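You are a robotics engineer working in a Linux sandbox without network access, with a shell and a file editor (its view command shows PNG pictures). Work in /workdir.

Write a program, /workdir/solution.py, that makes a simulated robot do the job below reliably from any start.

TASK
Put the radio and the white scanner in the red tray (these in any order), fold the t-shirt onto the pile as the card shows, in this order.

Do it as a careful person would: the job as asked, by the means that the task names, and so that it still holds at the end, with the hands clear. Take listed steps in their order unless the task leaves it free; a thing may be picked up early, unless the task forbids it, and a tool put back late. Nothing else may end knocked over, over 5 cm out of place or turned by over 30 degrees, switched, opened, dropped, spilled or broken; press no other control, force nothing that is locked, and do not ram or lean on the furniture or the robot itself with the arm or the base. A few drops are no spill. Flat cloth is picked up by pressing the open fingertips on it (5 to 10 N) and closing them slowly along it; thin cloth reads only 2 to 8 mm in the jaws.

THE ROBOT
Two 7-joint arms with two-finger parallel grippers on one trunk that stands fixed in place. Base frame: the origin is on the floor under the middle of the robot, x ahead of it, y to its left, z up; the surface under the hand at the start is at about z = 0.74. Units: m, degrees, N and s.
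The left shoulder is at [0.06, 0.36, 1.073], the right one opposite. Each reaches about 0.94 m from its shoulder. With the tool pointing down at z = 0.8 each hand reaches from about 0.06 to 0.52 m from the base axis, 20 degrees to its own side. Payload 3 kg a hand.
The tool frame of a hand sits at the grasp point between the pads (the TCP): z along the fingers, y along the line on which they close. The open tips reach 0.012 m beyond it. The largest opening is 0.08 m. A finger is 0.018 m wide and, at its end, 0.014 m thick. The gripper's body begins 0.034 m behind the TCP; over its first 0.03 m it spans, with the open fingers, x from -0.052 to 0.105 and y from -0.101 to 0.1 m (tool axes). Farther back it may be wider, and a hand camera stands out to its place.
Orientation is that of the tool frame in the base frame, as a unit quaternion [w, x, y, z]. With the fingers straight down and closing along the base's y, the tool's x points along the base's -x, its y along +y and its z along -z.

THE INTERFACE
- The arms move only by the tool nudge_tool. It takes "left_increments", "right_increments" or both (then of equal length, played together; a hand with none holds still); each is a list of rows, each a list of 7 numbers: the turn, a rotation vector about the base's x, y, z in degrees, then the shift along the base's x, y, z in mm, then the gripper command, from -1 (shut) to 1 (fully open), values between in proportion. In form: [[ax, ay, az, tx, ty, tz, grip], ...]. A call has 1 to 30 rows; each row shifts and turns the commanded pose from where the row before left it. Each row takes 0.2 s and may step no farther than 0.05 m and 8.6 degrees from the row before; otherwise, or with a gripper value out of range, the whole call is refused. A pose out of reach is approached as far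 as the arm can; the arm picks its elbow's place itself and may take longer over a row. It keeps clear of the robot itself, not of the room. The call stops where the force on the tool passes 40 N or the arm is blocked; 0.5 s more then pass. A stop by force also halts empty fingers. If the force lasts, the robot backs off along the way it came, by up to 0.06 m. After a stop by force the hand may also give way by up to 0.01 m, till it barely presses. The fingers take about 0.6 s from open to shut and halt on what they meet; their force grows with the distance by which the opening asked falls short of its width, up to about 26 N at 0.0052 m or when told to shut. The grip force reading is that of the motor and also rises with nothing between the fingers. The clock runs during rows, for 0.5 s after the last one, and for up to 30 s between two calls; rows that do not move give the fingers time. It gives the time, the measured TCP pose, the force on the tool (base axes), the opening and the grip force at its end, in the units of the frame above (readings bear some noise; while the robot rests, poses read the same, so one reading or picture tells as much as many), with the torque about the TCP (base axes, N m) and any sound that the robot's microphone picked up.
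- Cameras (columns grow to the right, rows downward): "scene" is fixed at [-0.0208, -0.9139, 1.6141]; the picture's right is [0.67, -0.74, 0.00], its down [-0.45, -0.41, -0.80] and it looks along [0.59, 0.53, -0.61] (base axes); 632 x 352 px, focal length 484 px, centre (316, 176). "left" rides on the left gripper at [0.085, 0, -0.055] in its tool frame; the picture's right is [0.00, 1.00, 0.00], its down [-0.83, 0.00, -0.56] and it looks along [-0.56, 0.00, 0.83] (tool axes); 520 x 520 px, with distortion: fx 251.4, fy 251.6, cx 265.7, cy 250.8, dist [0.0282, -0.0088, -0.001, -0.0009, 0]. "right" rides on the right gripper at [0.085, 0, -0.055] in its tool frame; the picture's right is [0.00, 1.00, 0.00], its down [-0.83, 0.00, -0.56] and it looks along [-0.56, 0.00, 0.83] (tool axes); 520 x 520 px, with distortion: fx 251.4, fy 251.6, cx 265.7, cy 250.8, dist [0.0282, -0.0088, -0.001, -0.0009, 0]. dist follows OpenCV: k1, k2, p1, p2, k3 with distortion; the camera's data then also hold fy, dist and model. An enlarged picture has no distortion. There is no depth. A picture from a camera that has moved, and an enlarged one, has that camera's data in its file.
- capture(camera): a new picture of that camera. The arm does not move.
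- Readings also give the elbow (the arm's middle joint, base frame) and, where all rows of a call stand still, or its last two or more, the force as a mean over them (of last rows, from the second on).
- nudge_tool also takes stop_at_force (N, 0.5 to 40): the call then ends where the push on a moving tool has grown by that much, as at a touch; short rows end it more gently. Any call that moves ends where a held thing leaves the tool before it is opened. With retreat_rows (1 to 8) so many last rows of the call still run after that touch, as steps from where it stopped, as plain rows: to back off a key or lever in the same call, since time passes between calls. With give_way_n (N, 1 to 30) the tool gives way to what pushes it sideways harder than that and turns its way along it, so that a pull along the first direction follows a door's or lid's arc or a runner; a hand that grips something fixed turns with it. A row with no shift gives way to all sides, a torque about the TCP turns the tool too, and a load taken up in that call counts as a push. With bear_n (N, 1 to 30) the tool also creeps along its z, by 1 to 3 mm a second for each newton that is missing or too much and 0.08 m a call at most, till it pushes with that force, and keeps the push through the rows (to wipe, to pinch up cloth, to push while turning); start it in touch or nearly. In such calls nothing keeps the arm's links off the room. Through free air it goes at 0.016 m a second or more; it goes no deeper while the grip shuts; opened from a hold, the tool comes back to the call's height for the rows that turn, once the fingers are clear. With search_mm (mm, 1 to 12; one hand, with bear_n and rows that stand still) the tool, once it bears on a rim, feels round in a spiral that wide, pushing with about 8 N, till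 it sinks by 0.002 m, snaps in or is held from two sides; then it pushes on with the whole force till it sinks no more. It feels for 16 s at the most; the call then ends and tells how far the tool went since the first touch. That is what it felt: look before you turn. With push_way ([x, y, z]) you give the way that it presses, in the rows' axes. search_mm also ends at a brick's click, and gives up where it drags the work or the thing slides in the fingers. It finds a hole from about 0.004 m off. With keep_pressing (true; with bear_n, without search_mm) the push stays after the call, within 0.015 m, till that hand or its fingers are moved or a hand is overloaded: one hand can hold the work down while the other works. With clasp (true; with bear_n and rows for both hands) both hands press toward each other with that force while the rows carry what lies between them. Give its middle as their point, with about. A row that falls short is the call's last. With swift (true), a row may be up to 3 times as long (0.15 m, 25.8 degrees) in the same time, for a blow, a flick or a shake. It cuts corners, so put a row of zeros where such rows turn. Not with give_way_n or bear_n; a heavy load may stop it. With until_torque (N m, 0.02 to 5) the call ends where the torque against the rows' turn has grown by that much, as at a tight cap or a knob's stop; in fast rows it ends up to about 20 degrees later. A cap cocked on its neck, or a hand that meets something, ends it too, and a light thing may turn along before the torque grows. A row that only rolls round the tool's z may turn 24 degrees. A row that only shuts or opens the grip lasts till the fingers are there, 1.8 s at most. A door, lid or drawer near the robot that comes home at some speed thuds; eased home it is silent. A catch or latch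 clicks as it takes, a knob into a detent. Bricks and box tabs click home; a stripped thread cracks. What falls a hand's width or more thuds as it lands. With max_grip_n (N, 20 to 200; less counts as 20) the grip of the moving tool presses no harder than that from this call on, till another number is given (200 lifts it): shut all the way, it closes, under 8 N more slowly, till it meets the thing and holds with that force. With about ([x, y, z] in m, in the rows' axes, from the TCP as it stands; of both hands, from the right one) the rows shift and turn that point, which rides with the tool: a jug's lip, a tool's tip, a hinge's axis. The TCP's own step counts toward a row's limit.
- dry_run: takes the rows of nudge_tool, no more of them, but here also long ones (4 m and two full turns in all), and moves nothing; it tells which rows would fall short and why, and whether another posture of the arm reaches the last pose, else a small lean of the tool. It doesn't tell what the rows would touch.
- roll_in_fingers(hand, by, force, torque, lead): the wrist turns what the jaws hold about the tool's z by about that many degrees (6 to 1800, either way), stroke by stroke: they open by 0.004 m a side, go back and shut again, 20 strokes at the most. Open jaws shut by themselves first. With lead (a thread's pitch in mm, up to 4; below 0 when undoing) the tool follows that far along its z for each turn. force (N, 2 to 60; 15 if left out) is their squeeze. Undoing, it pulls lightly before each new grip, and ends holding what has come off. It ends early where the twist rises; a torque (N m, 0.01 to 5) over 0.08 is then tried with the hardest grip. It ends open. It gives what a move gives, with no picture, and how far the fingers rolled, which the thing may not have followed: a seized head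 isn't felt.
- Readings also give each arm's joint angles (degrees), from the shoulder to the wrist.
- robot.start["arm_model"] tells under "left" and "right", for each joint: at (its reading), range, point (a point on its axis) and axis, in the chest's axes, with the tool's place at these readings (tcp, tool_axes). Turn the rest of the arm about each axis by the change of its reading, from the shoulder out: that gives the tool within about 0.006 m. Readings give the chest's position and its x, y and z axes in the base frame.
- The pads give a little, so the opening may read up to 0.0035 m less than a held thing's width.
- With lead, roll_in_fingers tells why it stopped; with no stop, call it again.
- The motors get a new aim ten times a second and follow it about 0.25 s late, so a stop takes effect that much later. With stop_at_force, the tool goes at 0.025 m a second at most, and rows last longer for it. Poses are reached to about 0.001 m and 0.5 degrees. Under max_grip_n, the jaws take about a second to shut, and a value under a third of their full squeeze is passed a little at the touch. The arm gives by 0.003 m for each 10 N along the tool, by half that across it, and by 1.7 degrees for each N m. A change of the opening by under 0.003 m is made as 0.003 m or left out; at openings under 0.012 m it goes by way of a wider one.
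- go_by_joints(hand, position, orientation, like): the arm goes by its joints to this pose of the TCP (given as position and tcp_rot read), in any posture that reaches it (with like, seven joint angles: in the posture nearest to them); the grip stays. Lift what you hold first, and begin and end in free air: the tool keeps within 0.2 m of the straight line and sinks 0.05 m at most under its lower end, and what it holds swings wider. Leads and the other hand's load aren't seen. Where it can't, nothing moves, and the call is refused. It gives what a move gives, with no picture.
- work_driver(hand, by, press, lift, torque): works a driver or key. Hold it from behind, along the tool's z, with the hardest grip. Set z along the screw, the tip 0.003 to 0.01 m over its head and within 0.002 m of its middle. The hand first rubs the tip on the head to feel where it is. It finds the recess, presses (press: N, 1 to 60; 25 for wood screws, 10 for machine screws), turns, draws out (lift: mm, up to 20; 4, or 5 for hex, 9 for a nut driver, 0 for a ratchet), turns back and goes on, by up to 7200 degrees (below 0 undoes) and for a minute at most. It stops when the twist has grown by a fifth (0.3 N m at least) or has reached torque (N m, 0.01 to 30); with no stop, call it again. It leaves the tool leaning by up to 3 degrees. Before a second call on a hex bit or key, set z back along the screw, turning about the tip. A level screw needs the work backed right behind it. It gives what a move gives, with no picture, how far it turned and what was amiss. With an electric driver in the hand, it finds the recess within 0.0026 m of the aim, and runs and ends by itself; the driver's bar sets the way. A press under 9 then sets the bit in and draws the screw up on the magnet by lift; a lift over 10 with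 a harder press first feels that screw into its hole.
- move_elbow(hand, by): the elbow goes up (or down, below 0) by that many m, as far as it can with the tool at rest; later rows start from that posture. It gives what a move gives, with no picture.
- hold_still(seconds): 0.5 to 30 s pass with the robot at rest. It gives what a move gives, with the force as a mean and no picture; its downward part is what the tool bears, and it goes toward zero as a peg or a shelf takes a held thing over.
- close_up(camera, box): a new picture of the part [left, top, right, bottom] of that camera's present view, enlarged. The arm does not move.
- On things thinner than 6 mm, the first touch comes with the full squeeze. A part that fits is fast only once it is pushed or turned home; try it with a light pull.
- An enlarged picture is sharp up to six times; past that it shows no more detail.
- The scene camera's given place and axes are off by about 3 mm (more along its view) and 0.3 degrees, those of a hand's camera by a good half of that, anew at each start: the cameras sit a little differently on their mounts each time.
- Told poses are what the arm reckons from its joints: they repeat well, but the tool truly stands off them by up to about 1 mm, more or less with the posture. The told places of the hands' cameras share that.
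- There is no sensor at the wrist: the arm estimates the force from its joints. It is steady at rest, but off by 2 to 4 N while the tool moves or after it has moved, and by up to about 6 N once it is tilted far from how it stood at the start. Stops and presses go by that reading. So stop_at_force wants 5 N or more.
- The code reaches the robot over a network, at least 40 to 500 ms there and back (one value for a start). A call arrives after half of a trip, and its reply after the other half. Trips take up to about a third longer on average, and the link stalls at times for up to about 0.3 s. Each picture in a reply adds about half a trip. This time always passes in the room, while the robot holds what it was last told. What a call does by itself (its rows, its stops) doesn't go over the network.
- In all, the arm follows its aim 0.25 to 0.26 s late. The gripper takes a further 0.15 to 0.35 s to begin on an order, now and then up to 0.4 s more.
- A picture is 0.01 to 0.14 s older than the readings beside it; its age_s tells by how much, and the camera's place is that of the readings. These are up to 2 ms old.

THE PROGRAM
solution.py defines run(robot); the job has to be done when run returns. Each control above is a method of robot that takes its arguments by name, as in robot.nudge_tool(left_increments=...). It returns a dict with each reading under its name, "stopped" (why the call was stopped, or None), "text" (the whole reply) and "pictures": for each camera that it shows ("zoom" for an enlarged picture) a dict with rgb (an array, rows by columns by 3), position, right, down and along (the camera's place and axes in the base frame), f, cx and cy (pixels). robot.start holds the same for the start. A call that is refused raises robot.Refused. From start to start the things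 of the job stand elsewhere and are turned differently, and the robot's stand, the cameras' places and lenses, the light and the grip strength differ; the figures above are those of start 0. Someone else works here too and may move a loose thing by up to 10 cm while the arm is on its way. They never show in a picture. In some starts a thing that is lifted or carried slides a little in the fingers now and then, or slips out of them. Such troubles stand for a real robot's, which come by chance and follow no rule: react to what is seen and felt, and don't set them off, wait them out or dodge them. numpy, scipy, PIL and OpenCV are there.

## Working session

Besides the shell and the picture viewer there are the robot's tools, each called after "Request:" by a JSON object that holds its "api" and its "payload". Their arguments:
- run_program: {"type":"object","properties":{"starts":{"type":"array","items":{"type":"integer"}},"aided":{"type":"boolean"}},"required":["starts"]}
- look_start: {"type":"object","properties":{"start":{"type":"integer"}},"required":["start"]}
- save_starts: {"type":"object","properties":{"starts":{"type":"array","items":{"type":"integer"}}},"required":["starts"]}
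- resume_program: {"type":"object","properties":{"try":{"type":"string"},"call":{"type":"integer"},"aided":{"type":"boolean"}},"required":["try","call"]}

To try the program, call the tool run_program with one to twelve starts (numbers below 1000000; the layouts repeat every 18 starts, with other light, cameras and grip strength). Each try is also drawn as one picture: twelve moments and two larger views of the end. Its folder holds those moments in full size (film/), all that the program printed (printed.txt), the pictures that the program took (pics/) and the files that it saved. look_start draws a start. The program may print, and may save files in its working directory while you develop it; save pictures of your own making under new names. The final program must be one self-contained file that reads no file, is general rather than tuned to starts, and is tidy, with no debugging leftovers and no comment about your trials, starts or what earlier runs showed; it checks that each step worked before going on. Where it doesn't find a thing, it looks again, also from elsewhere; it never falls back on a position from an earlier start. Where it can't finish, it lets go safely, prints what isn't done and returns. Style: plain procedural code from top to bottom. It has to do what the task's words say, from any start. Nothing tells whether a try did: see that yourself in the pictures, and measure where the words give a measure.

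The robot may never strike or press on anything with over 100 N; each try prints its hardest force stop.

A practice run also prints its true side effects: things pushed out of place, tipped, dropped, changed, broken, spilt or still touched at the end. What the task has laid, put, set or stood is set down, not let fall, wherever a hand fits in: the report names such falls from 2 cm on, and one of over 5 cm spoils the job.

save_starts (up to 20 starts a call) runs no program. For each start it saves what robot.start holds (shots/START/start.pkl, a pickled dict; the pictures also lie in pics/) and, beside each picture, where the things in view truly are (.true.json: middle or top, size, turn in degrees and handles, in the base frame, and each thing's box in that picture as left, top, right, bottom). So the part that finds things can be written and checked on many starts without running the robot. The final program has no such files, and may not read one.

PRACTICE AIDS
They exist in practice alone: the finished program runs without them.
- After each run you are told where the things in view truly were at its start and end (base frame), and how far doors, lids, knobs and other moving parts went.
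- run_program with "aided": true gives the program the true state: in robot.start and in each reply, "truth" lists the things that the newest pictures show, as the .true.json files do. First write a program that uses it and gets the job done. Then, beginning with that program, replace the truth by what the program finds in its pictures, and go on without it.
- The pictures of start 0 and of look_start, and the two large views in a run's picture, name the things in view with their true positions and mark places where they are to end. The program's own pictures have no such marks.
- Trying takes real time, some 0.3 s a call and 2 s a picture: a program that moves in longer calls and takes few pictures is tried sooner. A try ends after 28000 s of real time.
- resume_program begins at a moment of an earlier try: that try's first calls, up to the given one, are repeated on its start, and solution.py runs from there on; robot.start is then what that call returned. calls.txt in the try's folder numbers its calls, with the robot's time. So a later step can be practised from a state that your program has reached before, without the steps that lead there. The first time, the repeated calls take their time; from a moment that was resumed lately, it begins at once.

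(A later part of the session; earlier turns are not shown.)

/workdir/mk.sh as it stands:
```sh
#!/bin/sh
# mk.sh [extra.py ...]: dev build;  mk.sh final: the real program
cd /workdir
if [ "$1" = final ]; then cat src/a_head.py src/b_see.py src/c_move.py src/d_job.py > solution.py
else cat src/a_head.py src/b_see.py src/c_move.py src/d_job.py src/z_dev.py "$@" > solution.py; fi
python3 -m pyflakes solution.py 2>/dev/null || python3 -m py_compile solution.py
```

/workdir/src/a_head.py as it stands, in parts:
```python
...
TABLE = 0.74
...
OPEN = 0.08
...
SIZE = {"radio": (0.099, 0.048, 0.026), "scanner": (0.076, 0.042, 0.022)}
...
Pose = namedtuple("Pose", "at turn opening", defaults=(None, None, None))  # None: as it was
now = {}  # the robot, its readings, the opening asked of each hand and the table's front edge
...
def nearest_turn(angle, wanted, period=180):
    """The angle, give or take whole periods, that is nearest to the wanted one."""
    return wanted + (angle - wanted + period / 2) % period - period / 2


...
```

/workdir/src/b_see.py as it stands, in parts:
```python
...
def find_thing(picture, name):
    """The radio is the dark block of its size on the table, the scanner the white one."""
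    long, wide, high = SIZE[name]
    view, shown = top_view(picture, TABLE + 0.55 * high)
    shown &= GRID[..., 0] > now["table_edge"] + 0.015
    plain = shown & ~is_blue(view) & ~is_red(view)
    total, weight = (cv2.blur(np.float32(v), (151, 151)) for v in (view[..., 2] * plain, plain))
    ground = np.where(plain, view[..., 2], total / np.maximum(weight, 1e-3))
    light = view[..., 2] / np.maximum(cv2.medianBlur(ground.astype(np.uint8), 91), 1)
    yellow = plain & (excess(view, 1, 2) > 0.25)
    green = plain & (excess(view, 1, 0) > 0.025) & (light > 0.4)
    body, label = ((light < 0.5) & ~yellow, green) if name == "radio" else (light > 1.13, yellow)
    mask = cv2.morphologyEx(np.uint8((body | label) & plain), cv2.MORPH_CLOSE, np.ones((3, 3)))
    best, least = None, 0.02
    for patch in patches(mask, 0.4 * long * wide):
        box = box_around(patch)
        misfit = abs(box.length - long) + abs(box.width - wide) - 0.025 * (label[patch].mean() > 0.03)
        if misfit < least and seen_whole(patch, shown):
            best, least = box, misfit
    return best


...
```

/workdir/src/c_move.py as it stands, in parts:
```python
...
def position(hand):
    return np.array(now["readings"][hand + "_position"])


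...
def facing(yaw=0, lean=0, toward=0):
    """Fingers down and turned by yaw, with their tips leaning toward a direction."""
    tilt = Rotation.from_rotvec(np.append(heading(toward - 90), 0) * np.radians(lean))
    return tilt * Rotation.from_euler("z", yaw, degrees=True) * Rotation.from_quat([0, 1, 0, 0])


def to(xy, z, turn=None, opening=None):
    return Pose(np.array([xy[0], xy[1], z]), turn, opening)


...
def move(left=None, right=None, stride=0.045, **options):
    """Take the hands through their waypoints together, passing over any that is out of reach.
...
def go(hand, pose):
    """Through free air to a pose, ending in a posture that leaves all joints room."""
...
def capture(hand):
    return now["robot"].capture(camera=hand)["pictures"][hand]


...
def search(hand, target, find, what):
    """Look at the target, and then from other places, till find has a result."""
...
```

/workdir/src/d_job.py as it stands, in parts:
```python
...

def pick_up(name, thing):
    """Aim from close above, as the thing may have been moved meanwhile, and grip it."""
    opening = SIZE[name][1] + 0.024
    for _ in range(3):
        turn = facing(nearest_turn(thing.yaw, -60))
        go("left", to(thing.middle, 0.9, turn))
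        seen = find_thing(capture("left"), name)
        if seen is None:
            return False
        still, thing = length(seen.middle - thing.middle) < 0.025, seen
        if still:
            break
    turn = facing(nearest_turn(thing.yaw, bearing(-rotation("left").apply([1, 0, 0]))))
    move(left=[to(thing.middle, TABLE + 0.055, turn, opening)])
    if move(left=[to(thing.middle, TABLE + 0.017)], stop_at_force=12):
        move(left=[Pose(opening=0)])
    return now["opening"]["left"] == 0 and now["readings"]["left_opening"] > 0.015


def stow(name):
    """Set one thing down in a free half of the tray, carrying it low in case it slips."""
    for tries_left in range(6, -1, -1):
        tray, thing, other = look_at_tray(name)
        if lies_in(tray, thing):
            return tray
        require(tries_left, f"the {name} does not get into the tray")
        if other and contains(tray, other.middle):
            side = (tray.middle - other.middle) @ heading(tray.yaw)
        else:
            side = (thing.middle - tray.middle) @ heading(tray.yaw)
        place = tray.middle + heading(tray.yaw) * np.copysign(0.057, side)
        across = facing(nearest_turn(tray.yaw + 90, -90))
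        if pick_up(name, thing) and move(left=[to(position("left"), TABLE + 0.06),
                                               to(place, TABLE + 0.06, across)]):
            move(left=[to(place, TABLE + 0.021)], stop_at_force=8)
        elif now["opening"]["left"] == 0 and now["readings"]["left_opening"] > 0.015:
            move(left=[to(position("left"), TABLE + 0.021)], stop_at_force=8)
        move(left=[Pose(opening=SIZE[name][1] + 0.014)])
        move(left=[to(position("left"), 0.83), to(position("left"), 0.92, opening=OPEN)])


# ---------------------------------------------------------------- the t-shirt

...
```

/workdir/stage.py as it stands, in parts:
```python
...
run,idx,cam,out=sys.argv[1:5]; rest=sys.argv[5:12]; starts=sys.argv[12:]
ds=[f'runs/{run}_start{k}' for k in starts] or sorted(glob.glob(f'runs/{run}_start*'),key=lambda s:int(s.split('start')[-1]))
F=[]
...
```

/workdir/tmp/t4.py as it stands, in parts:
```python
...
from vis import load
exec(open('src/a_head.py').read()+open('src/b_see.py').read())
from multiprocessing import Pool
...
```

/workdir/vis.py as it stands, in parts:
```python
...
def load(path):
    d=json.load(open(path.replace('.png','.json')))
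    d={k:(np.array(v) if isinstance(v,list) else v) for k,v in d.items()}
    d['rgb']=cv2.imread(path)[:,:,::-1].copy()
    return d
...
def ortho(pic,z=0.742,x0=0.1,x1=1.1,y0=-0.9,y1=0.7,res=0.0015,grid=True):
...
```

View /workdir/tmp/o.png

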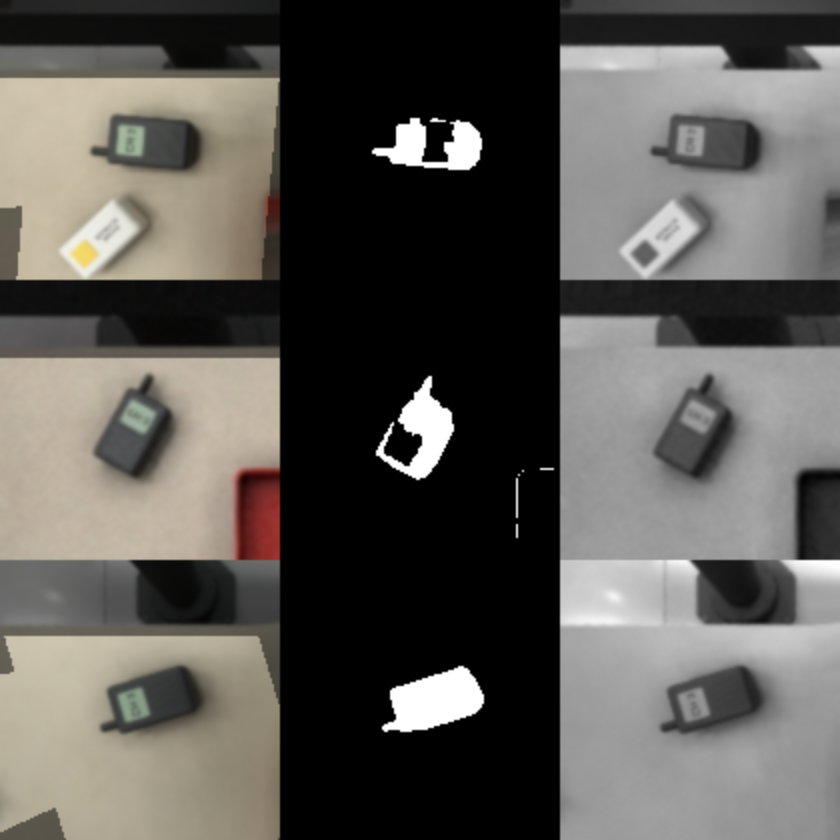

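```bash
cd /workdir && python3 - <<'E'
s=open('src/b_see.py').read()
old=s[s.index('    total, weight = '):s.index('    yellow = plain')]
new='''    value = view[..., 0 if name == "radio" else 2]
    total, weight = (cv2.blur(np.float32(v), (151, 151)) for v in (value * plain, plain))
    ground = np.where(plain, value, total / np.maximum(weight, 1e-3))
    light = value / np.maximum(cv2.medianBlur(ground.astype(np.uint8), 91), 1)
'''
s=s.replace(old,new).replace("(light < 0.5) & ~yellow","(light < 0.53) & ~yellow")
open('src/b_see.py','w').write(s)
E
python3 tmp/t4.py 017; python3 tmp/t.py | cut -c1-120
```

```text
scanner False MISS runs/017_start237/pics/008_left.png [0.71 0.06]
radio False ok runs/017_start247/pics/008_left.png [ -6.03   0.7   -0.3  107.7   52.34]
radio 1 68 [-7. -4. -3. 83. 47.] [  2.   4.   2. 106.  62.]
radio 0 11 [-6. -2. -1. 99. 50.] [ -0.   2.   1. 109.  54.]
scanner 1 68 [-4. -7. -1. 73. 39.] [ 5.  4.  1. 79. 45.]
scanner 0 14 [-6. -3. -1. 73. 41.] [ 6.  3.  1. 80. 42.]
0 xe -0.005 tray [-2. -0.] 0.0 0.237 0.149 | r   2   0  -0.5 0.098 0.051 | s   0   3  -1.0 0.073 0.043 | -138  -34 [ 17.
1 xe -0.007 tray [-1. -2.] 0.0 0.239 0.149 | r  -3  -1   1.0 0.097 0.051 | s  -2  -5  -0.6 0.081 0.043 | -137  -34 [ 15.
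2 xe -0.006 tray [-1.  1.] 0.0 0.239 0.147 | r  -4  -1  -0.2 0.102 0.053 | s  -0  -7   0.5 0.076 0.040 nopile | -139  -3
3 xe -0.007 tray [-3. -1.] 0.0 0.239 0.147 | r  -0  -1   0.7 0.098 0.057 | s   1  -4  -0.0 0.078 0.042 | -139  -33 [ 13.
4 xe -0.004 tray [ 1. -4.] 0.0 0.239 0.153 | r  -1   1   1.0 0.099 0.053 | s   4   1   0.2 0.077 0.043 nopile | -137  -3
5 xe -0.004 tray [ 1. -1.] 0.0 0.239 0.151 | r  -1   3  -0.5 0.101 0.054 | s  -2  -5   0.4 0.079 0.043 | -138  -35 [ 13.
6 xe -0.005 tray [-1. -0.] 0.0 0.239 0.149 | r  -1  -0  -1.3 0.097 0.051 | s  -1   1   0.1 0.077 0.044 nopile | -137  -3
7 xe -0.004 tray [-0.  0.] 0.0 0.237 0.149 | r  -0   3   1.6 0.097 0.056 | s   0   0  -0.2 0.078 0.044 | -138  -33 [ 18.
8 xe -0.003 tray [-0. -2.] 0.0 0.237 0.153 | r  -2   3   0.4 0.096 0.052 | s   0  -1   0.0 0.077 0.043 | -137  -34 [ 16.
9 xe -0.008 tray [-3. -1.] 0.0 0.239 0.151 | r  -4   2   0.3 0.101 0.053 | s  -2   7  -0.2 0.076 0.041 nopile | -137  -3
10 xe -0.006 tray [-3. -5.] 0.0 0.239 0.151 | r   1   1   1.0 0.104 0.049 | s  -7   1   0.4 0.076 0.044 | -137  -34 [ 11
11 xe -0.013 tray [-8.  3.] 0.0 0.237 0.147 | r   6  -3  -0.7 0.098 0.063 | s   4   8   0.5 0.076 0.041 nopile | -137  -
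12 xe -0.005 tray [-0. -0.] 0.0 0.241 0.149 | r  -3  -1  -0.3 0.102 0.051 | s   3  -2   0.3 0.076 0.042 | -138  -33 [ 14
13 xe -0.004 tray [ 1. -3.] 0.0 0.239 0.151 | r   1   3   0.1 0.098 0.057 | s   4  -3  -0.8 0.077 0.044 | -138  -35 [ 14
14 xe -0.002 tray [ 3. -1.] 0.0 0.239 0.151 | r  -1  -1  -0.0 0.098 0.051 | s  -1  -4  -1.0 0.076 0.043 nopile | -137  -
15 xe -0.005 tray [ 1. -3.] 0.0 0.239 0.151 | r  -3  -2  -0.6 0.098 0.058 | s  -4   2   0.2 0.077 0.045 | -136  -36 [ 14
16 xe -0.005 tray [-2. -2.] 0.0 0.237 0.149 | r  -2  -1  -1.0 0.097 0.048 | s   3  -2  -0.4 0.076 0.043 nopile | -136  -
17 xe -0.009 tray [-3.  1.] 0.0 0.239 0.151 | r  -3   3   0.4 0.098 0.054 | s  -2   3   0.3 0.077 0.048 | -137  -34 [ 13
```

```bash
cd /workdir && python3 - <<'E'
s=open('src/d_job.py').read()
old=s[s.index('def pick_up'):s.index('def stow')]
new='''def holds_thing():
    return now["opening"]["left"] == 0 and now["readings"]["left_opening"] > 0.015


def pick_up(name, thing):
    """Grip the thing, aiming again on the way down since it may be moved meanwhile."""
    yaw = nearest_turn(thing.yaw, -60)
    go("left", to(thing.middle, 0.9, facing(yaw)))
    for _ in range(2):
        thing = find_thing(capture("left"), name)
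        if thing is None:
            return False
        yaw = nearest_turn(thing.yaw, yaw)
        move(left=[to(thing.middle, TABLE + 0.075, facing(yaw))])
    if move(left=[Pose(opening=SIZE[name][1] + 0.024), to(thing.middle, TABLE + 0.017)],
            stop_at_force=10):
        move(left=[Pose(opening=0)])
    return holds_thing()


'''
s=s.replace(old,new)
old=s[s.index('        if pick_up(name, thing) and'):s.index('# ---------------------------------------------------------------- the t-shirt')]
new='''        if pick_up(name, thing):
            move(left=[to(position("left"), TABLE + 0.06), to(place, TABLE + 0.06, across)])
        if holds_thing():
            move(left=[to(position("left"), TABLE + 0.021)], stop_at_force=8)
        move(left=[Pose(opening=max(now["readings"]["left_opening"], SIZE[name][1] + 0.014))])
        move(left=[to(position("left"), 0.83), to(position("left"), 0.92, opening=OPEN)])


'''
s=s.replace(old,new)
open('src/d_job.py','w').write(s)
E
./mk.sh
```

```text
(no output)
```

Request:
{"api": "run_program", "payload": {"starts": [252,253,254,255,256,258,261,262,263,265,266,268], "aided": true}}

```text
start 252: the program ran to its end; ended at 288 s after 117 calls; force stops 0; side effects: cs pile was pushed out of place; picture: runs/018_start252/film.png
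truly, at the start (base frame, m): radio middle [0.536, 0.109, 0.753], turned 100.0 degrees; red tray top [0.52, 0.37, 0.744], turned -90.0 degrees; white scanner middle [0.646, 0.198, 0.751], turned 91.0 degrees; blue t-shirt middle [0.598, -0.207, 0.762], its own corners (two of the hem, then the upper outer ends) [[0.565, -0.284, 0.743], [0.381, -0.167, 0.742], [0.73, 0.066, 0.748], [0.513, -0.348, 0.741]], the middle of its top edge [0.802, -0.241, 0.742], 37% lying open; red tray middle [0.52, 0.37, 0.755], turned -90.0 degrees
truly, at the end (base frame, m): radio middle [0.577, 0.372, 0.757], turned 91.0 degrees; red tray top [0.52, 0.37, 0.744], turned -90.0 degrees; white scanner middle [0.462, 0.38, 0.755], turned 90.0 degrees; blue t-shirt middle [0.483, -0.43, 0.791], its own corners (two of the hem, then the upper outer ends) [[0.623, -0.328, 0.793], [0.623, -0.546, 0.783], [0.576, -0.52, 0.799], [0.568, -0.329, 0.797]], the middle of its top edge [0.667, -0.436, 0.781], 31% lying open; folded blue t-shirt middle [0.502, -0.417, 0.769], turned -89.0 degrees; folded blue t-shirt middle [0.515, -0.401, 0.749], turned -89.0 degrees; red tray middle [0.52, 0.37, 0.755], turned -90.0 degrees
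Not done: the t-shirt folded on its pile (the pile does not slide).

start 253: the program ran to its end; ended at 340 s after 154 calls; force stops 1, the hardest at 40 N; side effects: cs pile was pushed out of place; picture: runs/018_start253/film.png
truly, at the start (base frame, m): radio middle [0.487, 0.168, 0.753], turned -1.0 degrees; red tray top [0.52, 0.37, 0.744], turned -90.0 degrees; white scanner middle [0.767, 0.151, 0.751], turned 19.0 degrees; blue t-shirt middle [0.506, -0.213, 0.762], its own corners (two of the hem, then the upper outer ends) [[0.475, -0.29, 0.743], [0.289, -0.177, 0.742], [0.633, 0.063, 0.748], [0.424, -0.356, 0.741]], the middle of its top edge [0.712, -0.242, 0.742], 37% lying open; red tray middle [0.52, 0.37, 0.755], turned -90.0 degrees
truly, at the end (base frame, m): radio middle [0.462, 0.369, 0.757], turned -90.0 degrees; red tray top [0.52, 0.37, 0.744], turned -90.0 degrees; white scanner middle [0.577, 0.37, 0.755], turned -90.0 degrees; blue t-shirt middle [0.5, -0.444, 0.792], its own corners (two of the hem, then the upper outer ends) [[0.586, -0.26, 0.76], [0.647, -0.572, 0.782], [0.597, -0.525, 0.789], [0.59, -0.294, 0.802]], the middle of its top edge [0.679, -0.445, 0.781], 32% lying open; folded blue t-shirt middle [0.529, -0.399, 0.749], turned -88.0 degrees; folded blue t-shirt middle [0.516, -0.438, 0.769], turned -88.0 degrees; red tray middle [0.52, 0.37, 0.755], turned -90.0 degrees
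Not done: the t-shirt folded on its pile (the pile does not slide).

start 254: the program ran to its end; ended at 269 s after 117 calls; force stops 0; side effects: none; picture: runs/018_start254/film.png
truly, at the start (base frame, m): radio middle [0.3, 0.021, 0.753], turned -95.0 degrees; red tray top [0.47, 0.22, 0.744], turned -90.0 degrees; white scanner middle [0.396, -0.018, 0.751], turned -47.0 degrees; blue t-shirt middle [0.565, -0.345, 0.762], its own corners (two of the hem, then the upper outer ends) [[0.54, -0.424, 0.743], [0.345, -0.327, 0.742], [0.668, -0.06, 0.748], [0.495, -0.494, 0.741]], the middle of its top edge [0.772, -0.357, 0.742], 37% lying open; red tray middle [0.47, 0.22, 0.755], turned -90.0 degrees
truly, at the end (base frame, m): radio middle [0.411, 0.215, 0.757], turned -92.0 degrees; red tray top [0.47, 0.22, 0.744], turned -90.0 degrees; white scanner middle [0.529, 0.223, 0.755], turned -91.0 degrees; blue t-shirt middle [0.44, -0.748, 0.791], its own corners (two of the hem, then the upper outer ends) [[0.548, -0.599, 0.767], [0.572, -0.853, 0.783], [0.516, -0.846, 0.806], [0.546, -0.642, 0.782]], the middle of its top edge [0.623, -0.813, 0.781], 32% lying open

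start 255: the program ran to its end; ended at 194 s after 90 calls; force stops 0; side effects: none; picture: runs/018_start255/film.png
truly, at the start (base frame, m): radio middle [0.556, -0.043, 0.753], turned -142.0 degrees; red tray top [0.67, 0.27, 0.744], turned -90.0 degrees; white scanner middle [0.706, 0.061, 0.751], turned -19.0 degrees; blue t-shirt middle [0.701, -0.306, 0.762], its own corners (two of the hem, then the upper outer ends) [[0.668, -0.382, 0.743], [0.484, -0.265, 0.742], [0.834, -0.033, 0.748], [0.615, -0.447, 0.741]], the middle of its top edge [0.905, -0.34, 0.742], 37% lying open; red tray middle [0.67, 0.27, 0.755], turned -90.0 degrees; folded blue t-shirt middle [0.666, -0.674, 0.769], turned -83.0 degrees
truly, at the end (base frame, m): radio middle [0.613, 0.265, 0.757], turned -89.0 degrees; red tray top [0.67, 0.27, 0.744], turned -90.0 degrees; white scanner middle [0.726, 0.274, 0.755], turned -90.0 degrees; blue t-shirt middle [0.57, -0.018, 0.754], its own corners (two of the hem, then the upper outer ends) [[0.51, -0.174, 0.756], [0.604, -0.19, 0.746], [0.646, -0.096, 0.756], [0.485, -0.087, 0.749]], the middle of its top edge [0.568, -0.168, 0.742], 26% lying open; folded blue t-shirt middle [0.666, -0.674, 0.769], turned -83.0 degrees; folded blue t-shirt middle [0.68, -0.661, 0.749], turned -85.0 degrees; folding card middle [1.007, -0.75, 0.873], turned -89.0 degrees
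Not done: the t-shirt folded on its pile (there is no room beside the pile).

start 256: the program ran to its end; ended at 280 s after 122 calls; force stops 1, the hardest at 40 N; side effects: cs pile was pushed out of place; picture: runs/018_start256/film.png
truly, at the start (base frame, m): radio middle [0.388, 0.159, 0.753], turned 179.0 degrees; red tray top [0.47, 0.42, 0.744], turned -90.0 degrees; white scanner middle [0.626, 0.248, 0.751], turned -118.0 degrees; blue t-shirt middle [0.581, -0.14, 0.762], its own corners (two of the hem, then the upper outer ends) [[0.559, -0.22, 0.743], [0.36, -0.129, 0.742], [0.675, 0.149, 0.748], [0.516, -0.291, 0.741]], the middle of its top edge [0.788, -0.145, 0.742], 37% lying open; red tray middle [0.47, 0.42, 0.755], turned -90.0 degrees
truly, at the end (base frame, m): radio middle [0.41, 0.42, 0.757], turned 90.0 degrees; red tray top [0.47, 0.42, 0.744], turned -90.0 degrees; white scanner middle [0.525, 0.424, 0.755], turned -91.0 degrees; blue t-shirt middle [0.395, -0.459, 0.791], its own corners (two of the hem, then the upper outer ends) [[0.531, -0.386, 0.789], [0.544, -0.568, 0.782], [0.472, -0.542, 0.798], [0.483, -0.383, 0.797]], the middle of its top edge [0.576, -0.459, 0.781], 30% lying open; folded blue t-shirt middle [0.428, -0.442, 0.769], turned -89.0 degrees; folded blue t-shirt middle [0.442, -0.426, 0.749], turned -90.0 degrees; red tray middle [0.47, 0.42, 0.755], turned -90.0 degrees
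Not done: the t-shirt folded on its pile (the pile does not slide).

start 258: the program ran to its end; ended at 263 s after 121 calls; force stops 0; side effects: cs pile was pushed out of place; picture: runs/018_start258/film.png
truly, at the start (base frame, m): radio middle [0.431, 0.11, 0.753], turned 81.0 degrees; red tray top [0.47, 0.37, 0.744], turned -90.0 degrees; white scanner middle [0.606, 0.231, 0.751], turned 73.0 degrees; blue t-shirt middle [0.487, -0.194, 0.762], its own corners (two of the hem, then the upper outer ends) [[0.457, -0.272, 0.743], [0.268, -0.163, 0.742], [0.608, 0.084, 0.748], [0.408, -0.339, 0.741]], the middle of its top edge [0.693, -0.219, 0.742], 37% lying open; red tray middle [0.47, 0.37, 0.755], turned -90.0 degrees
truly, at the end (base frame, m): radio middle [0.415, 0.373, 0.757], turned 89.0 degrees; red tray top [0.47, 0.37, 0.744], turned -90.0 degrees; white scanner middle [0.528, 0.377, 0.755], turned 91.0 degrees; blue t-shirt middle [0.419, -0.469, 0.793], its own corners (two of the hem, then the upper outer ends) [[0.546, -0.333, 0.781], [0.546, -0.603, 0.769], [0.518, -0.574, 0.799], [0.509, -0.36, 0.801]], the middle of its top edge [0.603, -0.483, 0.781], 31% lying open; folded blue t-shirt middle [0.458, -0.431, 0.749], turned -91.0 degrees; folded blue t-shirt middle [0.442, -0.45, 0.769], turned -90.0 degrees; red tray middle [0.47, 0.37, 0.755], turned -90.0 degrees
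Not done: the t-shirt folded on its pile (the pile does not slide).

start 261: the program ran to its end; ended at 271 s after 121 calls; force stops 0; side effects: cs pile was pushed out of place; picture: runs/018_start261/film.png
truly, at the start (base frame, m): radio middle [0.328, 0.083, 0.753], turned 75.0 degrees; red tray top [0.47, 0.37, 0.744], turned -90.0 degrees; white scanner middle [0.434, 0.077, 0.751], turned 115.0 degrees; blue t-shirt middle [0.489, -0.215, 0.762], its own corners (two of the hem, then the upper outer ends) [[0.457, -0.292, 0.743], [0.272, -0.177, 0.742], [0.618, 0.059, 0.748], [0.406, -0.357, 0.741]], the middle of its top edge [0.694, -0.246, 0.742], 37% lying open; red tray middle [0.47, 0.37, 0.755], turned -90.0 degrees
truly, at the end (base frame, m): radio middle [0.412, 0.371, 0.757], turned 90.0 degrees; red tray top [0.47, 0.37, 0.744], turned -90.0 degrees; white scanner middle [0.526, 0.375, 0.755], turned 89.0 degrees; blue t-shirt middle [0.407, -0.451, 0.792], its own corners (two of the hem, then the upper outer ends) [[0.526, -0.37, 0.785], [0.571, -0.592, 0.775], [0.498, -0.524, 0.788], [0.463, -0.356, 0.807]], the middle of its top edge [0.588, -0.449, 0.781], 29% lying open; folded blue t-shirt middle [0.441, -0.434, 0.769], turned -88.0 degrees; folded blue t-shirt middle [0.453, -0.414, 0.749], turned -88.0 degrees; red tray middle [0.47, 0.37, 0.755], turned -90.0 degrees
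Not done: the t-shirt folded on its pile (the pile does not slide).

start 262: the program ran to its end; ended at 339 s after 134 calls; force stops 0; side effects: cs pile was pushed out of place; picture: runs/018_start262/film.png
truly, at the start (base frame, m): radio middle [0.435, 0.099, 0.753], turned -116.0 degrees; red tray top [0.52, 0.37, 0.744], turned -90.0 degrees; white scanner middle [0.591, 0.206, 0.751], turned 76.0 degrees; blue t-shirt middle [0.547, -0.195, 0.762], its own corners (two of the hem, then the upper outer ends) [[0.516, -0.272, 0.743], [0.328, -0.161, 0.742], [0.671, 0.082, 0.748], [0.466, -0.339, 0.741]], the middle of its top edge [0.752, -0.223, 0.742], 37% lying open; red tray middle [0.52, 0.37, 0.755], turned -90.0 degrees
truly, at the end (base frame, m): radio middle [0.463, 0.343, 0.766], turned -90.0 degrees; red tray top [0.52, 0.37, 0.744], turned -90.0 degrees; white scanner middle [0.576, 0.376, 0.755], turned 90.0 degrees; blue t-shirt middle [0.508, -0.479, 0.794], its own corners (two of the hem, then the upper outer ends) [[0.643, -0.349, 0.781], [0.636, -0.573, 0.785], [0.586, -0.587, 0.801], [0.596, -0.337, 0.793]], the middle of its top edge [0.69, -0.521, 0.781], 31% lying open; folded blue t-shirt middle [0.538, -0.452, 0.749], turned -93.0 degrees; folded blue t-shirt middle [0.521, -0.47, 0.769], turned -93.0 degrees; red tray middle [0.52, 0.37, 0.755], turned -90.0 degrees
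Not done: the t-shirt folded on its pile (the pile does not slide).

start 263: the program ran to its end; ended at 308 s after 121 calls; force stops 0; side effects: cs pile was pushed out of place; picture: runs/018_start263/film.png
truly, at the start (base frame, m): radio middle [0.303, 0.048, 0.753], turned 151.0 degrees; red tray top [0.47, 0.22, 0.744], turned -90.0 degrees; white scanner middle [0.507, -0.018, 0.751], turned 122.0 degrees; blue t-shirt middle [0.497, -0.335, 0.762], its own corners (two of the hem, then the upper outer ends) [[0.467, -0.412, 0.743], [0.279, -0.302, 0.742], [0.619, -0.057, 0.748], [0.417, -0.479, 0.741]], the middle of its top edge [0.703, -0.361, 0.742], 37% lying open; red tray middle [0.47, 0.22, 0.755], turned -90.0 degrees
truly, at the end (base frame, m): radio middle [0.414, 0.227, 0.757], turned 91.0 degrees; red tray top [0.47, 0.22, 0.744], turned -90.0 degrees; white scanner middle [0.528, 0.226, 0.755], turned 90.0 degrees; blue t-shirt middle [0.421, -0.524, 0.79], its own corners (two of the hem, then the upper outer ends) [[0.58, -0.382, 0.762], [0.54, -0.686, 0.764], [0.493, -0.651, 0.799], [0.522, -0.36, 0.783]], the middle of its top edge [0.596, -0.569, 0.781], 33% lying open; folded blue t-shirt middle [0.436, -0.5, 0.749], turned -93.0 degrees; folded blue t-shirt middle [0.422, -0.516, 0.769], turned -92.0 degrees
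Not done: the t-shirt folded on its pile (the pile does not slide).

start 265: the program ran to its end; ended at 248 s after 117 calls; force stops 0; side effects: cs pile was pushed out of place; picture: runs/018_start265/film.png
truly, at the start (base frame, m): radio middle [0.402, 0.133, 0.753], turned -73.0 degrees; red tray top [0.57, 0.37, 0.744], turned -90.0 degrees; white scanner middle [0.737, 0.193, 0.751], turned -39.0 degrees; blue t-shirt middle [0.626, -0.174, 0.762], its own corners (two of the hem, then the upper outer ends) [[0.595, -0.251, 0.743], [0.409, -0.137, 0.742], [0.754, 0.101, 0.748], [0.544, -0.317, 0.741]], the middle of its top edge [0.831, -0.204, 0.742], 37% lying open; red tray middle [0.57, 0.37, 0.755], turned -90.0 degrees
truly, at the end (base frame, m): radio middle [0.513, 0.36, 0.757], turned -90.0 degrees; red tray top [0.57, 0.37, 0.744], turned -90.0 degrees; white scanner middle [0.627, 0.372, 0.755], turned -91.0 degrees; blue t-shirt middle [0.512, -0.495, 0.79], its own corners (two of the hem, then the upper outer ends) [[0.65, -0.415, 0.787], [0.677, -0.608, 0.784], [0.592, -0.596, 0.79], [0.6, -0.394, 0.798]], the middle of its top edge [0.684, -0.521, 0.781], 29% lying open; folded blue t-shirt middle [0.568, -0.439, 0.749], turned -94.0 degrees; folded blue t-shirt middle [0.548, -0.488, 0.769], turned -96.0 degrees; red tray middle [0.57, 0.37, 0.755], turned -90.0 degrees
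Not done: the t-shirt folded on its pile (the pile does not slide).

start 266: the program ran to its end; ended at 282 s after 133 calls; force stops 1, the hardest at 40 N; side effects: cs pile was pushed out of place; picture: runs/018_start266/film.png
truly, at the start (base frame, m): radio middle [0.384, 0.106, 0.753], turned 24.0 degrees; red tray top [0.47, 0.37, 0.744], turned -90.0 degrees; white scanner middle [0.628, 0.189, 0.751], turned 46.0 degrees; blue t-shirt middle [0.527, -0.193, 0.762], its own corners (two of the hem, then the upper outer ends) [[0.492, -0.268, 0.743], [0.312, -0.144, 0.742], [0.671, 0.074, 0.748], [0.437, -0.331, 0.741]], the middle of its top edge [0.731, -0.235, 0.742], 37% lying open; red tray middle [0.47, 0.37, 0.755], turned -90.0 degrees
truly, at the end (base frame, m): radio middle [0.413, 0.372, 0.757], turned -90.0 degrees; red tray top [0.47, 0.37, 0.744], turned -90.0 degrees; white scanner middle [0.526, 0.38, 0.755], turned 90.0 degrees; blue t-shirt middle [0.429, -0.47, 0.79], its own corners (two of the hem, then the upper outer ends) [[0.573, -0.341, 0.788], [0.562, -0.601, 0.751], [0.527, -0.575, 0.795], [0.523, -0.377, 0.792]], the middle of its top edge [0.615, -0.472, 0.781], 32% lying open; folded blue t-shirt middle [0.454, -0.454, 0.769], turned -90.0 degrees; folded blue t-shirt middle [0.469, -0.448, 0.749], turned -90.0 degrees; red tray middle [0.47, 0.37, 0.755], turned -90.0 degrees
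Not done: the t-shirt folded on its pile (the pile does not slide).

start 268: the program ran to its end; ended at 33 s after 26 calls; force stops 0; side effects: none; picture: runs/018_start268/film.png
truly, at the start (base frame, m): radio middle [0.327, 0.173, 0.753], turned 33.0 degrees; red tray top [0.47, 0.37, 0.744], turned -90.0 degrees; white scanner middle [0.56, 0.154, 0.751], turned -111.0 degrees; blue t-shirt middle [0.464, -0.185, 0.762], its own corners (two of the hem, then the upper outer ends) [[0.422, -0.257, 0.743], [0.253, -0.119, 0.742], [0.628, 0.07, 0.748], [0.363, -0.315, 0.741]], the middle of its top edge [0.663, -0.243, 0.742], 37% lying open; red tray middle [0.47, 0.37, 0.755], turned -90.0 degrees
truly, at the end (base frame, m): radio middle [0.275, 0.167, 0.753], turned 31.0 degrees; red tray top [0.47, 0.37, 0.744], turned -90.0 degrees; white scanner middle [0.56, 0.154, 0.751], turned -111.0 degrees; blue t-shirt middle [0.464, -0.185, 0.762], its own corners (two of the hem, then the upper outer ends) [[0.422, -0.257, 0.743], [0.253, -0.119, 0.742], [0.628, 0.07, 0.748], [0.363, -0.315, 0.741]], the middle of its top edge [0.663, -0.243, 0.742], 37% lying open; folded blue t-shirt middle [0.462, -0.632, 0.769], turned -92.0 degrees; folded blue t-shirt middle [0.479, -0.632, 0.749], turned -95.0 degrees
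Not done: the radio in the tray, the scanner in the tray, the t-shirt folded on its pile (I cannot find the radio and the tray).
```

```bash
cd /workdir
cut -c1-230 runs/018_start252/log.txt | sed -n '44,200p'
```

```text
 30 stow:480                     t=50/47 l [0.462 0.37  0.762] F[0.9, 0.7, 1.8] o0.0566 
 31 stow:481                     t=53/49 l [0.462 0.37  0.92 ] F[1.4, 0.7, 0.4] o0.0795 
 32 stow:466/go:351              t=57/52 l [0.571 0.2   1.28 ] F[0.2, 0.0, 0.5] o0.0795 
 33 stow:466/capture:359         PIC left
      find_thing(radio) -> ([0.577, 0.364] -90.0000 0.0810 0.0470)
      find_thing(scanner) -> ([0.46, 0.381] -90.0000 0.0750 0.0410)
      find_tray() -> ([0.519, 0.37] 0.0000 0.2390 0.1530)
 34 search:377/go:351            t=61/56 l [0.45 0.45 1.15] F[2.5, 0.0, 2.2] o0.0795 
 35 search:377/go:351            t=63/58 r [ 0.551 -0.63   1.28 ] F[0.4, 0.7, -0.6] o0.0801 
 36 search:377/capture:359       PIC right
      find_pile() -> ([0.4948, -0.6239] -0.5414 0.3497 0.2721)
 37 take_sleeve_:519/go:351      t=67/61 r [ 0.611 -0.201  1.28 ] F[0.4, 0.4, 0.5] o0.0801 
 38 take_sleeve_:519/capture:359 PIC right
      corner(90) -> ([0.7088, 0.0787] [-0.7274, -0.6862] [0.8317, -0.5552])
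      corner(180) -> ([0.384, -0.168] [0.7071, -0.7071] [0.7071, 0.7071])
 39 take_sleeve_:526             t=71/65 r [ 0.73  -0.014  0.92 ] F[0.2, 1.0, 0.4] o0.0801 
 40 take_sleeve_:527/capture:359 PIC right
      unmoved(right) -> True
 41 take_sleeve_:529/pinch:388   t=73/70 r [0.784 0.011 0.761] F[-0.9, 1.2, 0.9] o0.0504 
 42 take_sleeve_:529/pinch:391   t=74/81 r [0.785 0.011 0.756] F[-3.0, 0.6, 4.8] o0.0504 
 43 take_sleeve_:529/pinch:393   t=80/129 r [0.785 0.011 0.756] F[-1.4, 0.9, 5.9] o0.0036 
 44 take_sleeve_:536             t=84/169 l [0.418 0.101 0.92 ] F[1.0, 1.5, 1.3] o0.0496 r [ 0.657 -0.363  1.036] F[-0.1, 2.5, -0.7] o0.0022 
 45 take_sleeve_:538/pinch:388   t=87/194 l [ 0.417 -0.158  0.761] F[0.8, 0.6, 1.8] o0.0496 
 46 take_sleeve_:538/pinch:391   t=88/205 l [ 0.416 -0.158  0.755] F[1.6, 1.3, 5.8] o0.0496 
 47 take_sleeve_:538/pinch:393   t=94/252 l [ 0.417 -0.159  0.755] F[2.0, -1.5, 4.9] o0.0028 
      take_sleeve_and_hem(([0.4948, -0.6239] -0.5414 0.3497 0.2721)) -> 0
 48 spread_and_f:549             t=101/310 l [0.255 0.22  1.278] F[0.2, 0.9, 0.9] o0.0028 r [ 0.285 -0.331  1.332] F[-0.8, 1.3, -0.4] o0.0022 
 49 spread_and_f:562             t=108/363 l [0.662 0.217 0.808] F[2.7, 1.1, 1.8] o0.0028 r [ 0.618 -0.331  0.839] F[0.2, 1.7, 0.8] o0.0022 
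 50 spread_and_f:562             t=109/376 l [0.642 0.219 0.768] F[0.4, -1.2, 0.8] o0.0028 r [ 0.586 -0.332  0.768] F[-0.9, 2.5, 1.6] o0.0022 
 51 spread_and_f:563/release:404 t=110/387 l [0.642 0.219 0.768] F[0.2, -0.4, 0.3] o0.0297 r [ 0.585 -0.332  0.767] F[0.1, 1.6, 0.3] o0.0302 
 52 spread_and_f:563/release:406 t=113/397 l [0.621 0.219 0.898] F[-0.4, 0.4, 0.0] o0.0798 r [ 0.564 -0.332  0.897] F[-0.5, -0.4, -0.2] o0.0801 
      spread_and_fold_far_side(0.2485 0.2701 0) -> [0.585, -0.089]
 53 fold_near_si:569/go:351      t=116/398 l [0.45 0.45 1.15] F[2.6, 0.4, 0.0] o0.0798 
 54 fold_near_si:569/go:351      t=119/401 r [ 0.577 -0.097  1.28 ] F[0.0, 0.9, -0.5] o0.0801 
 55 fold_near_si:569/capture:359 PIC right
 56 fold_near_si:582             t=123/404 l [0.41  0.209 0.9  ] F[1.4, 0.7, 1.4] o0.0498 r [ 0.355 -0.3    0.899] F[0.0, 0.8, -0.2] o0.0501 
 57 fold_near_si:584/pinch:388   t=126/407 l [0.361 0.21  0.761] F[1.0, 0.6, 2.0] o0.0498 r [ 0.305 -0.299  0.761] F[0.0, -0.2, 0.1] o0.0501 
 58 fold_near_si:584/pinch:391   t=127/413 l [0.361 0.211 0.755] F[-0.5, -0.3, 4.6] o0.0498 r [ 0.305 -0.298  0.755] F[-0.2, 0.5, 3.4] o0.0501 
 59 fold_near_si:584/pinch:393   t=133/454 l [0.362 0.21  0.754] F[3.1, 0.5, 5.9] o0.0031 r [ 0.305 -0.299  0.755] F[-0.1, 1.7, 3.9] o0.0028 
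 60 fold_near_si:595             t=137/503 l [0.529 0.209 0.766] F[1.9, 1.8, 2.0] o0.0031 r [ 0.557 -0.301  0.77 ] F[0.6, 0.0, -0.3] o0.0020 
 61 fold_near_si:596/release:404 t=138/527 l [0.528 0.209 0.767] F[1.8, 1.8, 2.2] o0.0302 r [ 0.556 -0.301  0.77 ] F[0.7, -0.1, -0.2] o0.0300 
 62 fold_near_si:596/release:406 t=141/542 l [0.549 0.208 0.897] F[1.3, 0.7, -0.1] o0.0801 r [ 0.576 -0.301  0.9  ] F[0.3, 0.3, 0.4] o0.0798 
      fold_near_side(0.2701 ([0.4948, -0.6239] -0.5414 0.3497 0.2721)) -> [0.5772, -0.089]
 63 fold_hem_up:608/go:351       t=143/544 l [0.45  0.45  1.151] F[0.9, 1.0, 0.4] o0.0801 
 64 fold_hem_up:608/go:351       t=148/548 r [ 0.581 -0.105  1.28 ] F[-0.1, -0.2, 1.6] o0.0798 
 65 fold_hem_up:608/capture:359  PIC right
      sides_of() -> ((180.0426 -0.4335) (-0.4361 0.7111) -0.1968)
 66 fold_hem_up:616              t=154/553 l [0.675 0.234 0.88 ] F[0.9, 0.4, 0.8] o0.0454 r [ 0.48  -0.026  0.92 ] F[0.1, 0.6, 1.7] o0.0448 
 67 fold_hem_up:619/pinch:388    t=156/556 l [0.675 0.234 0.762] F[1.8, -0.2, 1.7] o0.0454 
 68 fold_hem_up:619/pinch:391    t=157/567 l [0.674 0.234 0.756] F[1.6, -0.5, 5.7] o0.0454 
 69 fold_hem_up:619/pinch:393    t=159/583 l [0.674 0.233 0.756] F[0.8, -1.9, 5.8] o0.0031 
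 70 fold_hem_up:620              t=162/612 l [0.674 0.235 0.783] F[1.8, -0.6, -0.2] o0.0031 r [0.482 0.203 0.83 ] F[-0.6, 1.6, -0.2] o0.0448 
 71 fold_hem_up:622/pinch:388    t=163/626 r [0.48  0.223 0.765] F[0.3, 1.3, 0.0] o0.0448 
 72 fold_hem_up:622/pinch:391    t=164/637 r [0.481 0.224 0.762] F[-1.9, -1.7, 7.8] o0.0448 
 73 fold_hem_up:622/pinch:393    t=166/655 r [0.482 0.224 0.759] F[-0.5, -0.5, 3.6] o0.0025 
 74 fold_hem_up:636              t=173/722 l [ 0.674 -0.086  0.86 ] F[1.7, 1.2, -0.2] o0.0031 r [ 0.479 -0.095  0.858] F[-1.0, 0.3, 0.1] o0.0025 
 75 fold_hem_up:636              t=175/740 l [ 0.673 -0.147  0.785] F[2.0, 1.9, 0.7] o0.0031 r [ 0.479 -0.157  0.785] F[0.1, 2.0, -0.4] o0.0025 
 76 fold_hem_up:637              t=181/799 l [ 0.674 -0.146  0.785] F[1.9, 1.1, 1.4] o0.0302 r [ 0.48  -0.158  0.785] F[0.3, 2.1, 0.1] o0.0294 
 77 fold_hem_up:638              t=184/821 r [ 0.45  -0.308  0.934] F[-0.8, 2.4, -0.8] o0.0801 
 78 fold_hem_up:640/release:404  t=185/832 l [ 0.673 -0.147  0.785] F[1.6, 0.5, 1.3] o0.0302 
 79 fold_hem_up:640/release:406  t=187/850 l [ 0.673 -0.172  0.915] F[2.3, 0.5, -0.4] o0.0801 
      fold_hem_up(0.1400 ([0.4948, -0.6239] -0.5414 0.3497 0.2721)) -> [0.5772, -0.0349]
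 80 look_at_shir:487/go:351      t=191/853 l [0.45 0.45 1.15] F[1.7, -1.9, 2.0] o0.0801 
 81 look_at_shir:487/go:351      t=196/857 r [ 0.561 -0.068  1.28 ] F[0.2, 0.2, 0.5] o0.0801 
 82 look_at_shir:487/capture:359 PIC right
 83 slide_pile:656               t=202/864 r [ 0.493 -0.799  0.801] F[-1.2, 1.0, 1.3] o0.0801 
 84 slide_pile:657               t=204/865 r [ 0.493 -0.799  0.759] F[0.3, 1.4, 1.0] o0.0801 
 85 slide_pile:658               t=217/884 r [ 0.495 -0.503  0.759] F[-0.1, -2.8, -0.6] o0.0801 
 86 slide_pile:659               t=219/887 r [ 0.495 -0.553  0.938] F[-0.4, 1.3, 0.1] o0.0801 
      slide_pile(([0.4948, -0.6239] -0.5414 0.3497 0.2721) ([0.4948, -0.3531] 0 0.3497 0.2721) 0) -> None
 87 search:377/go:351            t=223/890 r [ 0.535 -0.353  1.28 ] F[0.9, 0.0, -0.2] o0.0801 
 88 search:377/capture:359       PIC right
      find_pile() -> ([0.4926, -0.3517] 2.1386 0.3482 0.2699)
      sides_of() -> ((181.0513 -0.4307) (-5.1613 0.7027) -2.0550)
 89 turn_over_on:669             t=226/894 l [0.448 0.13  0.9  ] F[1.0, -0.2, 0.1] o0.0420 r [ 0.677 -0.157  0.999] F[0.2, 1.3, -1.1] o0.0420 
 90 turn_over_on:671/pinch:388   t=228/899 l [0.448 0.13  0.765] F[0.6, 0.7, 1.9] o0.0420 
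 91 turn_over_on:671/pinch:391   t=229/910 l [0.449 0.13  0.76 ] F[0.2, 2.2, 8.1] o0.0417 
 92 turn_over_on:671/pinch:393   t=231/933 l [0.45  0.129 0.762] F[1.6, -0.8, 8.3] o0.0062 
 93 turn_over_on:672             t=234/967 l [0.447 0.131 0.772] F[2.1, 0.7, 0.2] o0.0053 r [0.697 0.123 0.84 ] F[0.3, 1.1, 0.4] o0.0420 
 94 turn_over_on:674/pinch:388   t=235/980 r [0.696 0.123 0.765] F[0.3, 0.4, 0.9] o0.0420 
 95 turn_over_on:674/pinch:391   t=236/991 r [0.696 0.123 0.762] F[-2.3, -0.4, 6.9] o0.0420 
 96 turn_over_on:674/pinch:393   t=238/1009 r [0.698 0.123 0.762] F[-1.1, -0.8, 7.4] o0.0048 
 97 turn_over_on:694             t=246/1090 l [ 0.682 -0.218  1.15 ] F[3.2, -0.8, -2.3] o0.0045 r [ 0.69  -0.471  1.145] F[-0.5, 1.7, 0.2] o0.0042 
 98 turn_over_on:696             t=251/1156 l [ 0.332 -0.231  0.808] F[5.1, 0.7, 8.9] o0.0042 r [ 0.34  -0.485  0.806] F[1.2, 1.2, 1.7] o0.0042 
 99 turn_over_on:698/release:404 t=254/1187 l [ 0.333 -0.232  0.81 ] F[1.7, 0.6, 0.6] o0.0400 r [ 0.34  -0.485  0.805] F[1.1, 1.0, 1.0] o0.0403 
100 turn_over_on:698/release:406 t=256/1205 l [ 0.306 -0.232  0.934] F[2.5, 0.1, 0.1] o0.0798 r [ 0.315 -0.486  0.936] F[-0.2, 0.5, -0.9] o0.0795 
101 search:377/go:351            t=259/1207 l [0.45 0.45 1.15] F[1.8, 0.3, 0.6] o0.0798 
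102 search:377/go:351            t=262/1210 r [ 0.533 -0.352  1.28 ] F[1.1, -0.5, -0.2] o0.0795 
103 search:377/capture:359       PIC right
      find_pile() -> ([0.4946, -0.358] -0.6982 0.3765 0.3092)
104 slide_pile:656               t=267/1214 r [ 0.484 -0.178  0.799] F[0.0, -1.0, 2.5] o0.0795 
105 slide_pile:657               t=270/1215 r [ 0.486 -0.178  0.76 ] F[-0.5, 0.5, 1.5] o0.0795 
106 slide_pile:658               t=273/1238 r [ 0.488 -0.222  0.763] F[-0.2, 0.7, -1.3] o0.0795 STOP stopped in row 2 (right hand): the force on the tool changed by as much as was asked; the commanded pose now lies on the row's li
107 slide_pile:658               t=275/1256 r [ 0.49  -0.237  0.766] F[0.1, -0.3, 0.8] o0.0795 STOP stopped in row 1 (right hand): the force on the tool changed by as much as was asked; the commanded pose now lies on the row's lin
108 slide_pile:658               t=276/1270 r [ 0.49  -0.244  0.767] F[-0.5, 0.8, 0.7] o0.0795 STOP stopped in row 1 (right hand): the force on the tool changed by as much as was asked; the commanded pose now lies on the row's lin
109 slide_pile:658               t=278/1280 r [ 0.49  -0.251  0.767] F[0.3, 0.7, 1.9] o0.0795 STOP stopped in row 1 (right hand): the force on the tool changed by as much as was asked; the commanded pose now lies on the row's line
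110 slide_pile:658               t=279/1288 r [ 0.489 -0.252  0.766] F[-0.1, 0.5, 1.7] o0.0795 STOP stopped in row 1 (right hand): the force on the tool changed by as much as was asked; the commanded pose now lies on the row's lin
111 slide_pile:658               t=281/1297 r [ 0.49  -0.259  0.768] F[-1.5, 0.8, 3.6] o0.0795 STOP stopped in row 1 (right hand): the force on the tool changed by as much as was asked; the commanded pose now lies on the row's lin
112 slide_pile:659               t=283/1299 r [ 0.49  -0.209  0.946] F[0.8, 0.9, -1.0] o0.0795 
113 let_go:416                   t=284/1300 l [0.45 0.45 1.15] F[1.4, -0.6, 1.2] o0.0798 
114 let_go:417                   t=285/1301 l [0.45 0.45 1.15] F[1.4, -0.5, 1.2] o0.0798 
115 let_go:416                   t=286/1302 r [ 0.49  -0.209  0.946] F[0.4, 1.3, -0.2] o0.0795 
116 let_go:417                   t=287/1302 r [ 0.49  -0.209  0.95 ] F[0.2, 0.1, -0.2] o0.0795 
117                              PIC scene
```

```bash
cd /workdir && cat osheet.py; grep -c . runs/018*/log.txt; grep -H -e SHORT -e REFUSED runs/018*/log.txt | cut -c10-260
```

```text
import sys,glob
from vis import *
# usage: osheet.py out cols res x0 x1 y0 y1 z files...
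out=sys.argv[1]; cols=int(sys.argv[2]); res,x0,x1,y0,y1,z=map(float,sys.argv[3:9])
ims=[]
for f in sys.argv[9:]:
    im=ortho(load(f),z=z,x0=x0,x1=x1,y0=y0,y1=y1,res=res)
    cv2.putText(im,f.split('/')[1]+' '+f.split('/')[-1][:-4],(30,im.shape[0]-6),0,0.45,(0,255,0),1); ims.append(im)
rows=[np.hstack(ims[i:i+cols]) for i in range(0,len(ims),cols)]
W=max(r.shape[1] for r in rows)
cv2.imwrite(out,np.vstack([np.pad(r,((0,0),(0,W-r.shape[1]),(0,0))) for r in rows]))
runs/018_start252/log.txt:147
runs/018_start253/log.txt:199
runs/018_start254/log.txt:149
runs/018_start255/log.txt:120
runs/018_start256/log.txt:154
runs/018_start258/log.txt:151
runs/018_start261/log.txt:151
runs/018_start262/log.txt:171
runs/018_start263/log.txt:151
runs/018_start265/log.txt:147
runs/018_start266/log.txt:168
runs/018_start268/log.txt:47
start255/log.txt:   SHORT right : row 20 (row 20: the arm is stretched; short by 0.044 m and 5.0 degrees) [-29.6, -29.7, 13.9, 135.6, 7.1, 73.5, -19.3] [-32.0, 65.5, -5.7, 30.2, 4.9, 84.4, -127.0]
start255/log.txt:   SHORT right : row 2 (row 2: the arm is stretched; short by 0.032 m and 1.0 degrees) [-29.6, -29.7, 13.9, 135.5, 7.1, 73.5, -19.3] [-33.2, 73.4, -5.2, 23.5, 4.7, 82.9, -128.7]
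start255/log.txt:   SHORT right : row 1 (row 1: the arm is stretched; short by 0.01 m and 0.0 degrees) [-29.6, -29.7, 13.9, 135.5, 7.1, 73.5, -19.3] [-33.3, 74.1, -4.9, 26.5, 4.5, 79.0, -130.0]
start255/log.txt:   SHORT right : row 2 (row 2: the arm is stretched; short by 0.022 m and 0.0 degrees) [-29.6, -29.7, 14.0, 135.5, 7.1, 73.5, -19.3] [-33.4, 70.6, -4.6, 26.6, 4.0, 82.3, -129.9]
start256/log.txt:   SHORT left : row 4 (row 4: the arm would meet the other arm; short by 0.012 m and 0.0 degrees) | right : row 4 (row 4: the arm would meet the other arm; short by 0.019 m and 0.0 degrees) [19.9, 44.5, 52.7, 117.0, -62.8, 26.7, 25.4]
start256/log.txt:   SHORT left : row 1 (row 1: the arm would meet the other arm; short by 0.014 m and 0.0 degrees) | right : row 1 (row 1: the arm would meet the other arm; short by 0.019 m and 0.0 degrees) [19.9, 44.5, 52.7, 117.0, -62.8, 26.7, 25.3]
```

```bash
cd /workdir && cat > st.py <<'E'
import sys,glob,subprocess,re
# st.py run tag nth out cols res x0 x1 y0 y1 z [starts...]: nth picture whose log line contains tag
from vis import *
run,tag,nth,out=sys.argv[1:5]; cols=int(sys.argv[5]); res,x0,x1,y0,y1,z=map(float,sys.argv[6:12]); starts=sys.argv[12:]
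ds=[f'runs/{run}_start{k}' for k in starts] or sorted(glob.glob(f'runs/{run}_start*'),key=lambda s:int(s.split('start')[-1]))
ims=[]
for d in ds:
    L=[l for l in open(d+'/log.txt') if ' PIC ' in l]
    F=sorted(f for f in glob.glob(d+'/pics/*.png') if not f.split('/')[-1].startswith('000'))[-len(L):]
    F=[f for f,l in zip(F,L) if re.search(tag,l)]
    if not len(F)>int(nth)>=-len(F): continue
    f=F[int(nth)]
    im=ortho(load(f),z=z,x0=x0,x1=x1,y0=y0,y1=y1,res=res) if res>0 else cv2.imread(f)
    k=int(d.split('start')[-1])
    cv2.putText(im,'%d (L%d) %s'%(k,k%18,f.split('/')[-1][:-4]),(30,im.shape[0]-6),0,0.5,(0,120,0),2); ims.append(im)
rows=[np.hstack(ims[i:i+cols]) for i in range(0,len(ims),cols)]
W=max(r.shape[1] for r in rows)
cv2.imwrite(out,np.vstack([np.pad(r,((0,0),(0,W-r.shape[1]),(0,0))) for r in rows]))
E
python3 st.py 018 fold_near 0 tmp/a.png 3 0.0018 0.2 0.92 -0.62 0.35 0.743; python3 st.py 018 fold_hem 0 tmp/b.png 3 0.0018 0.3 0.85 -0.62 0.35 0.745
```

```text
(no output)
```

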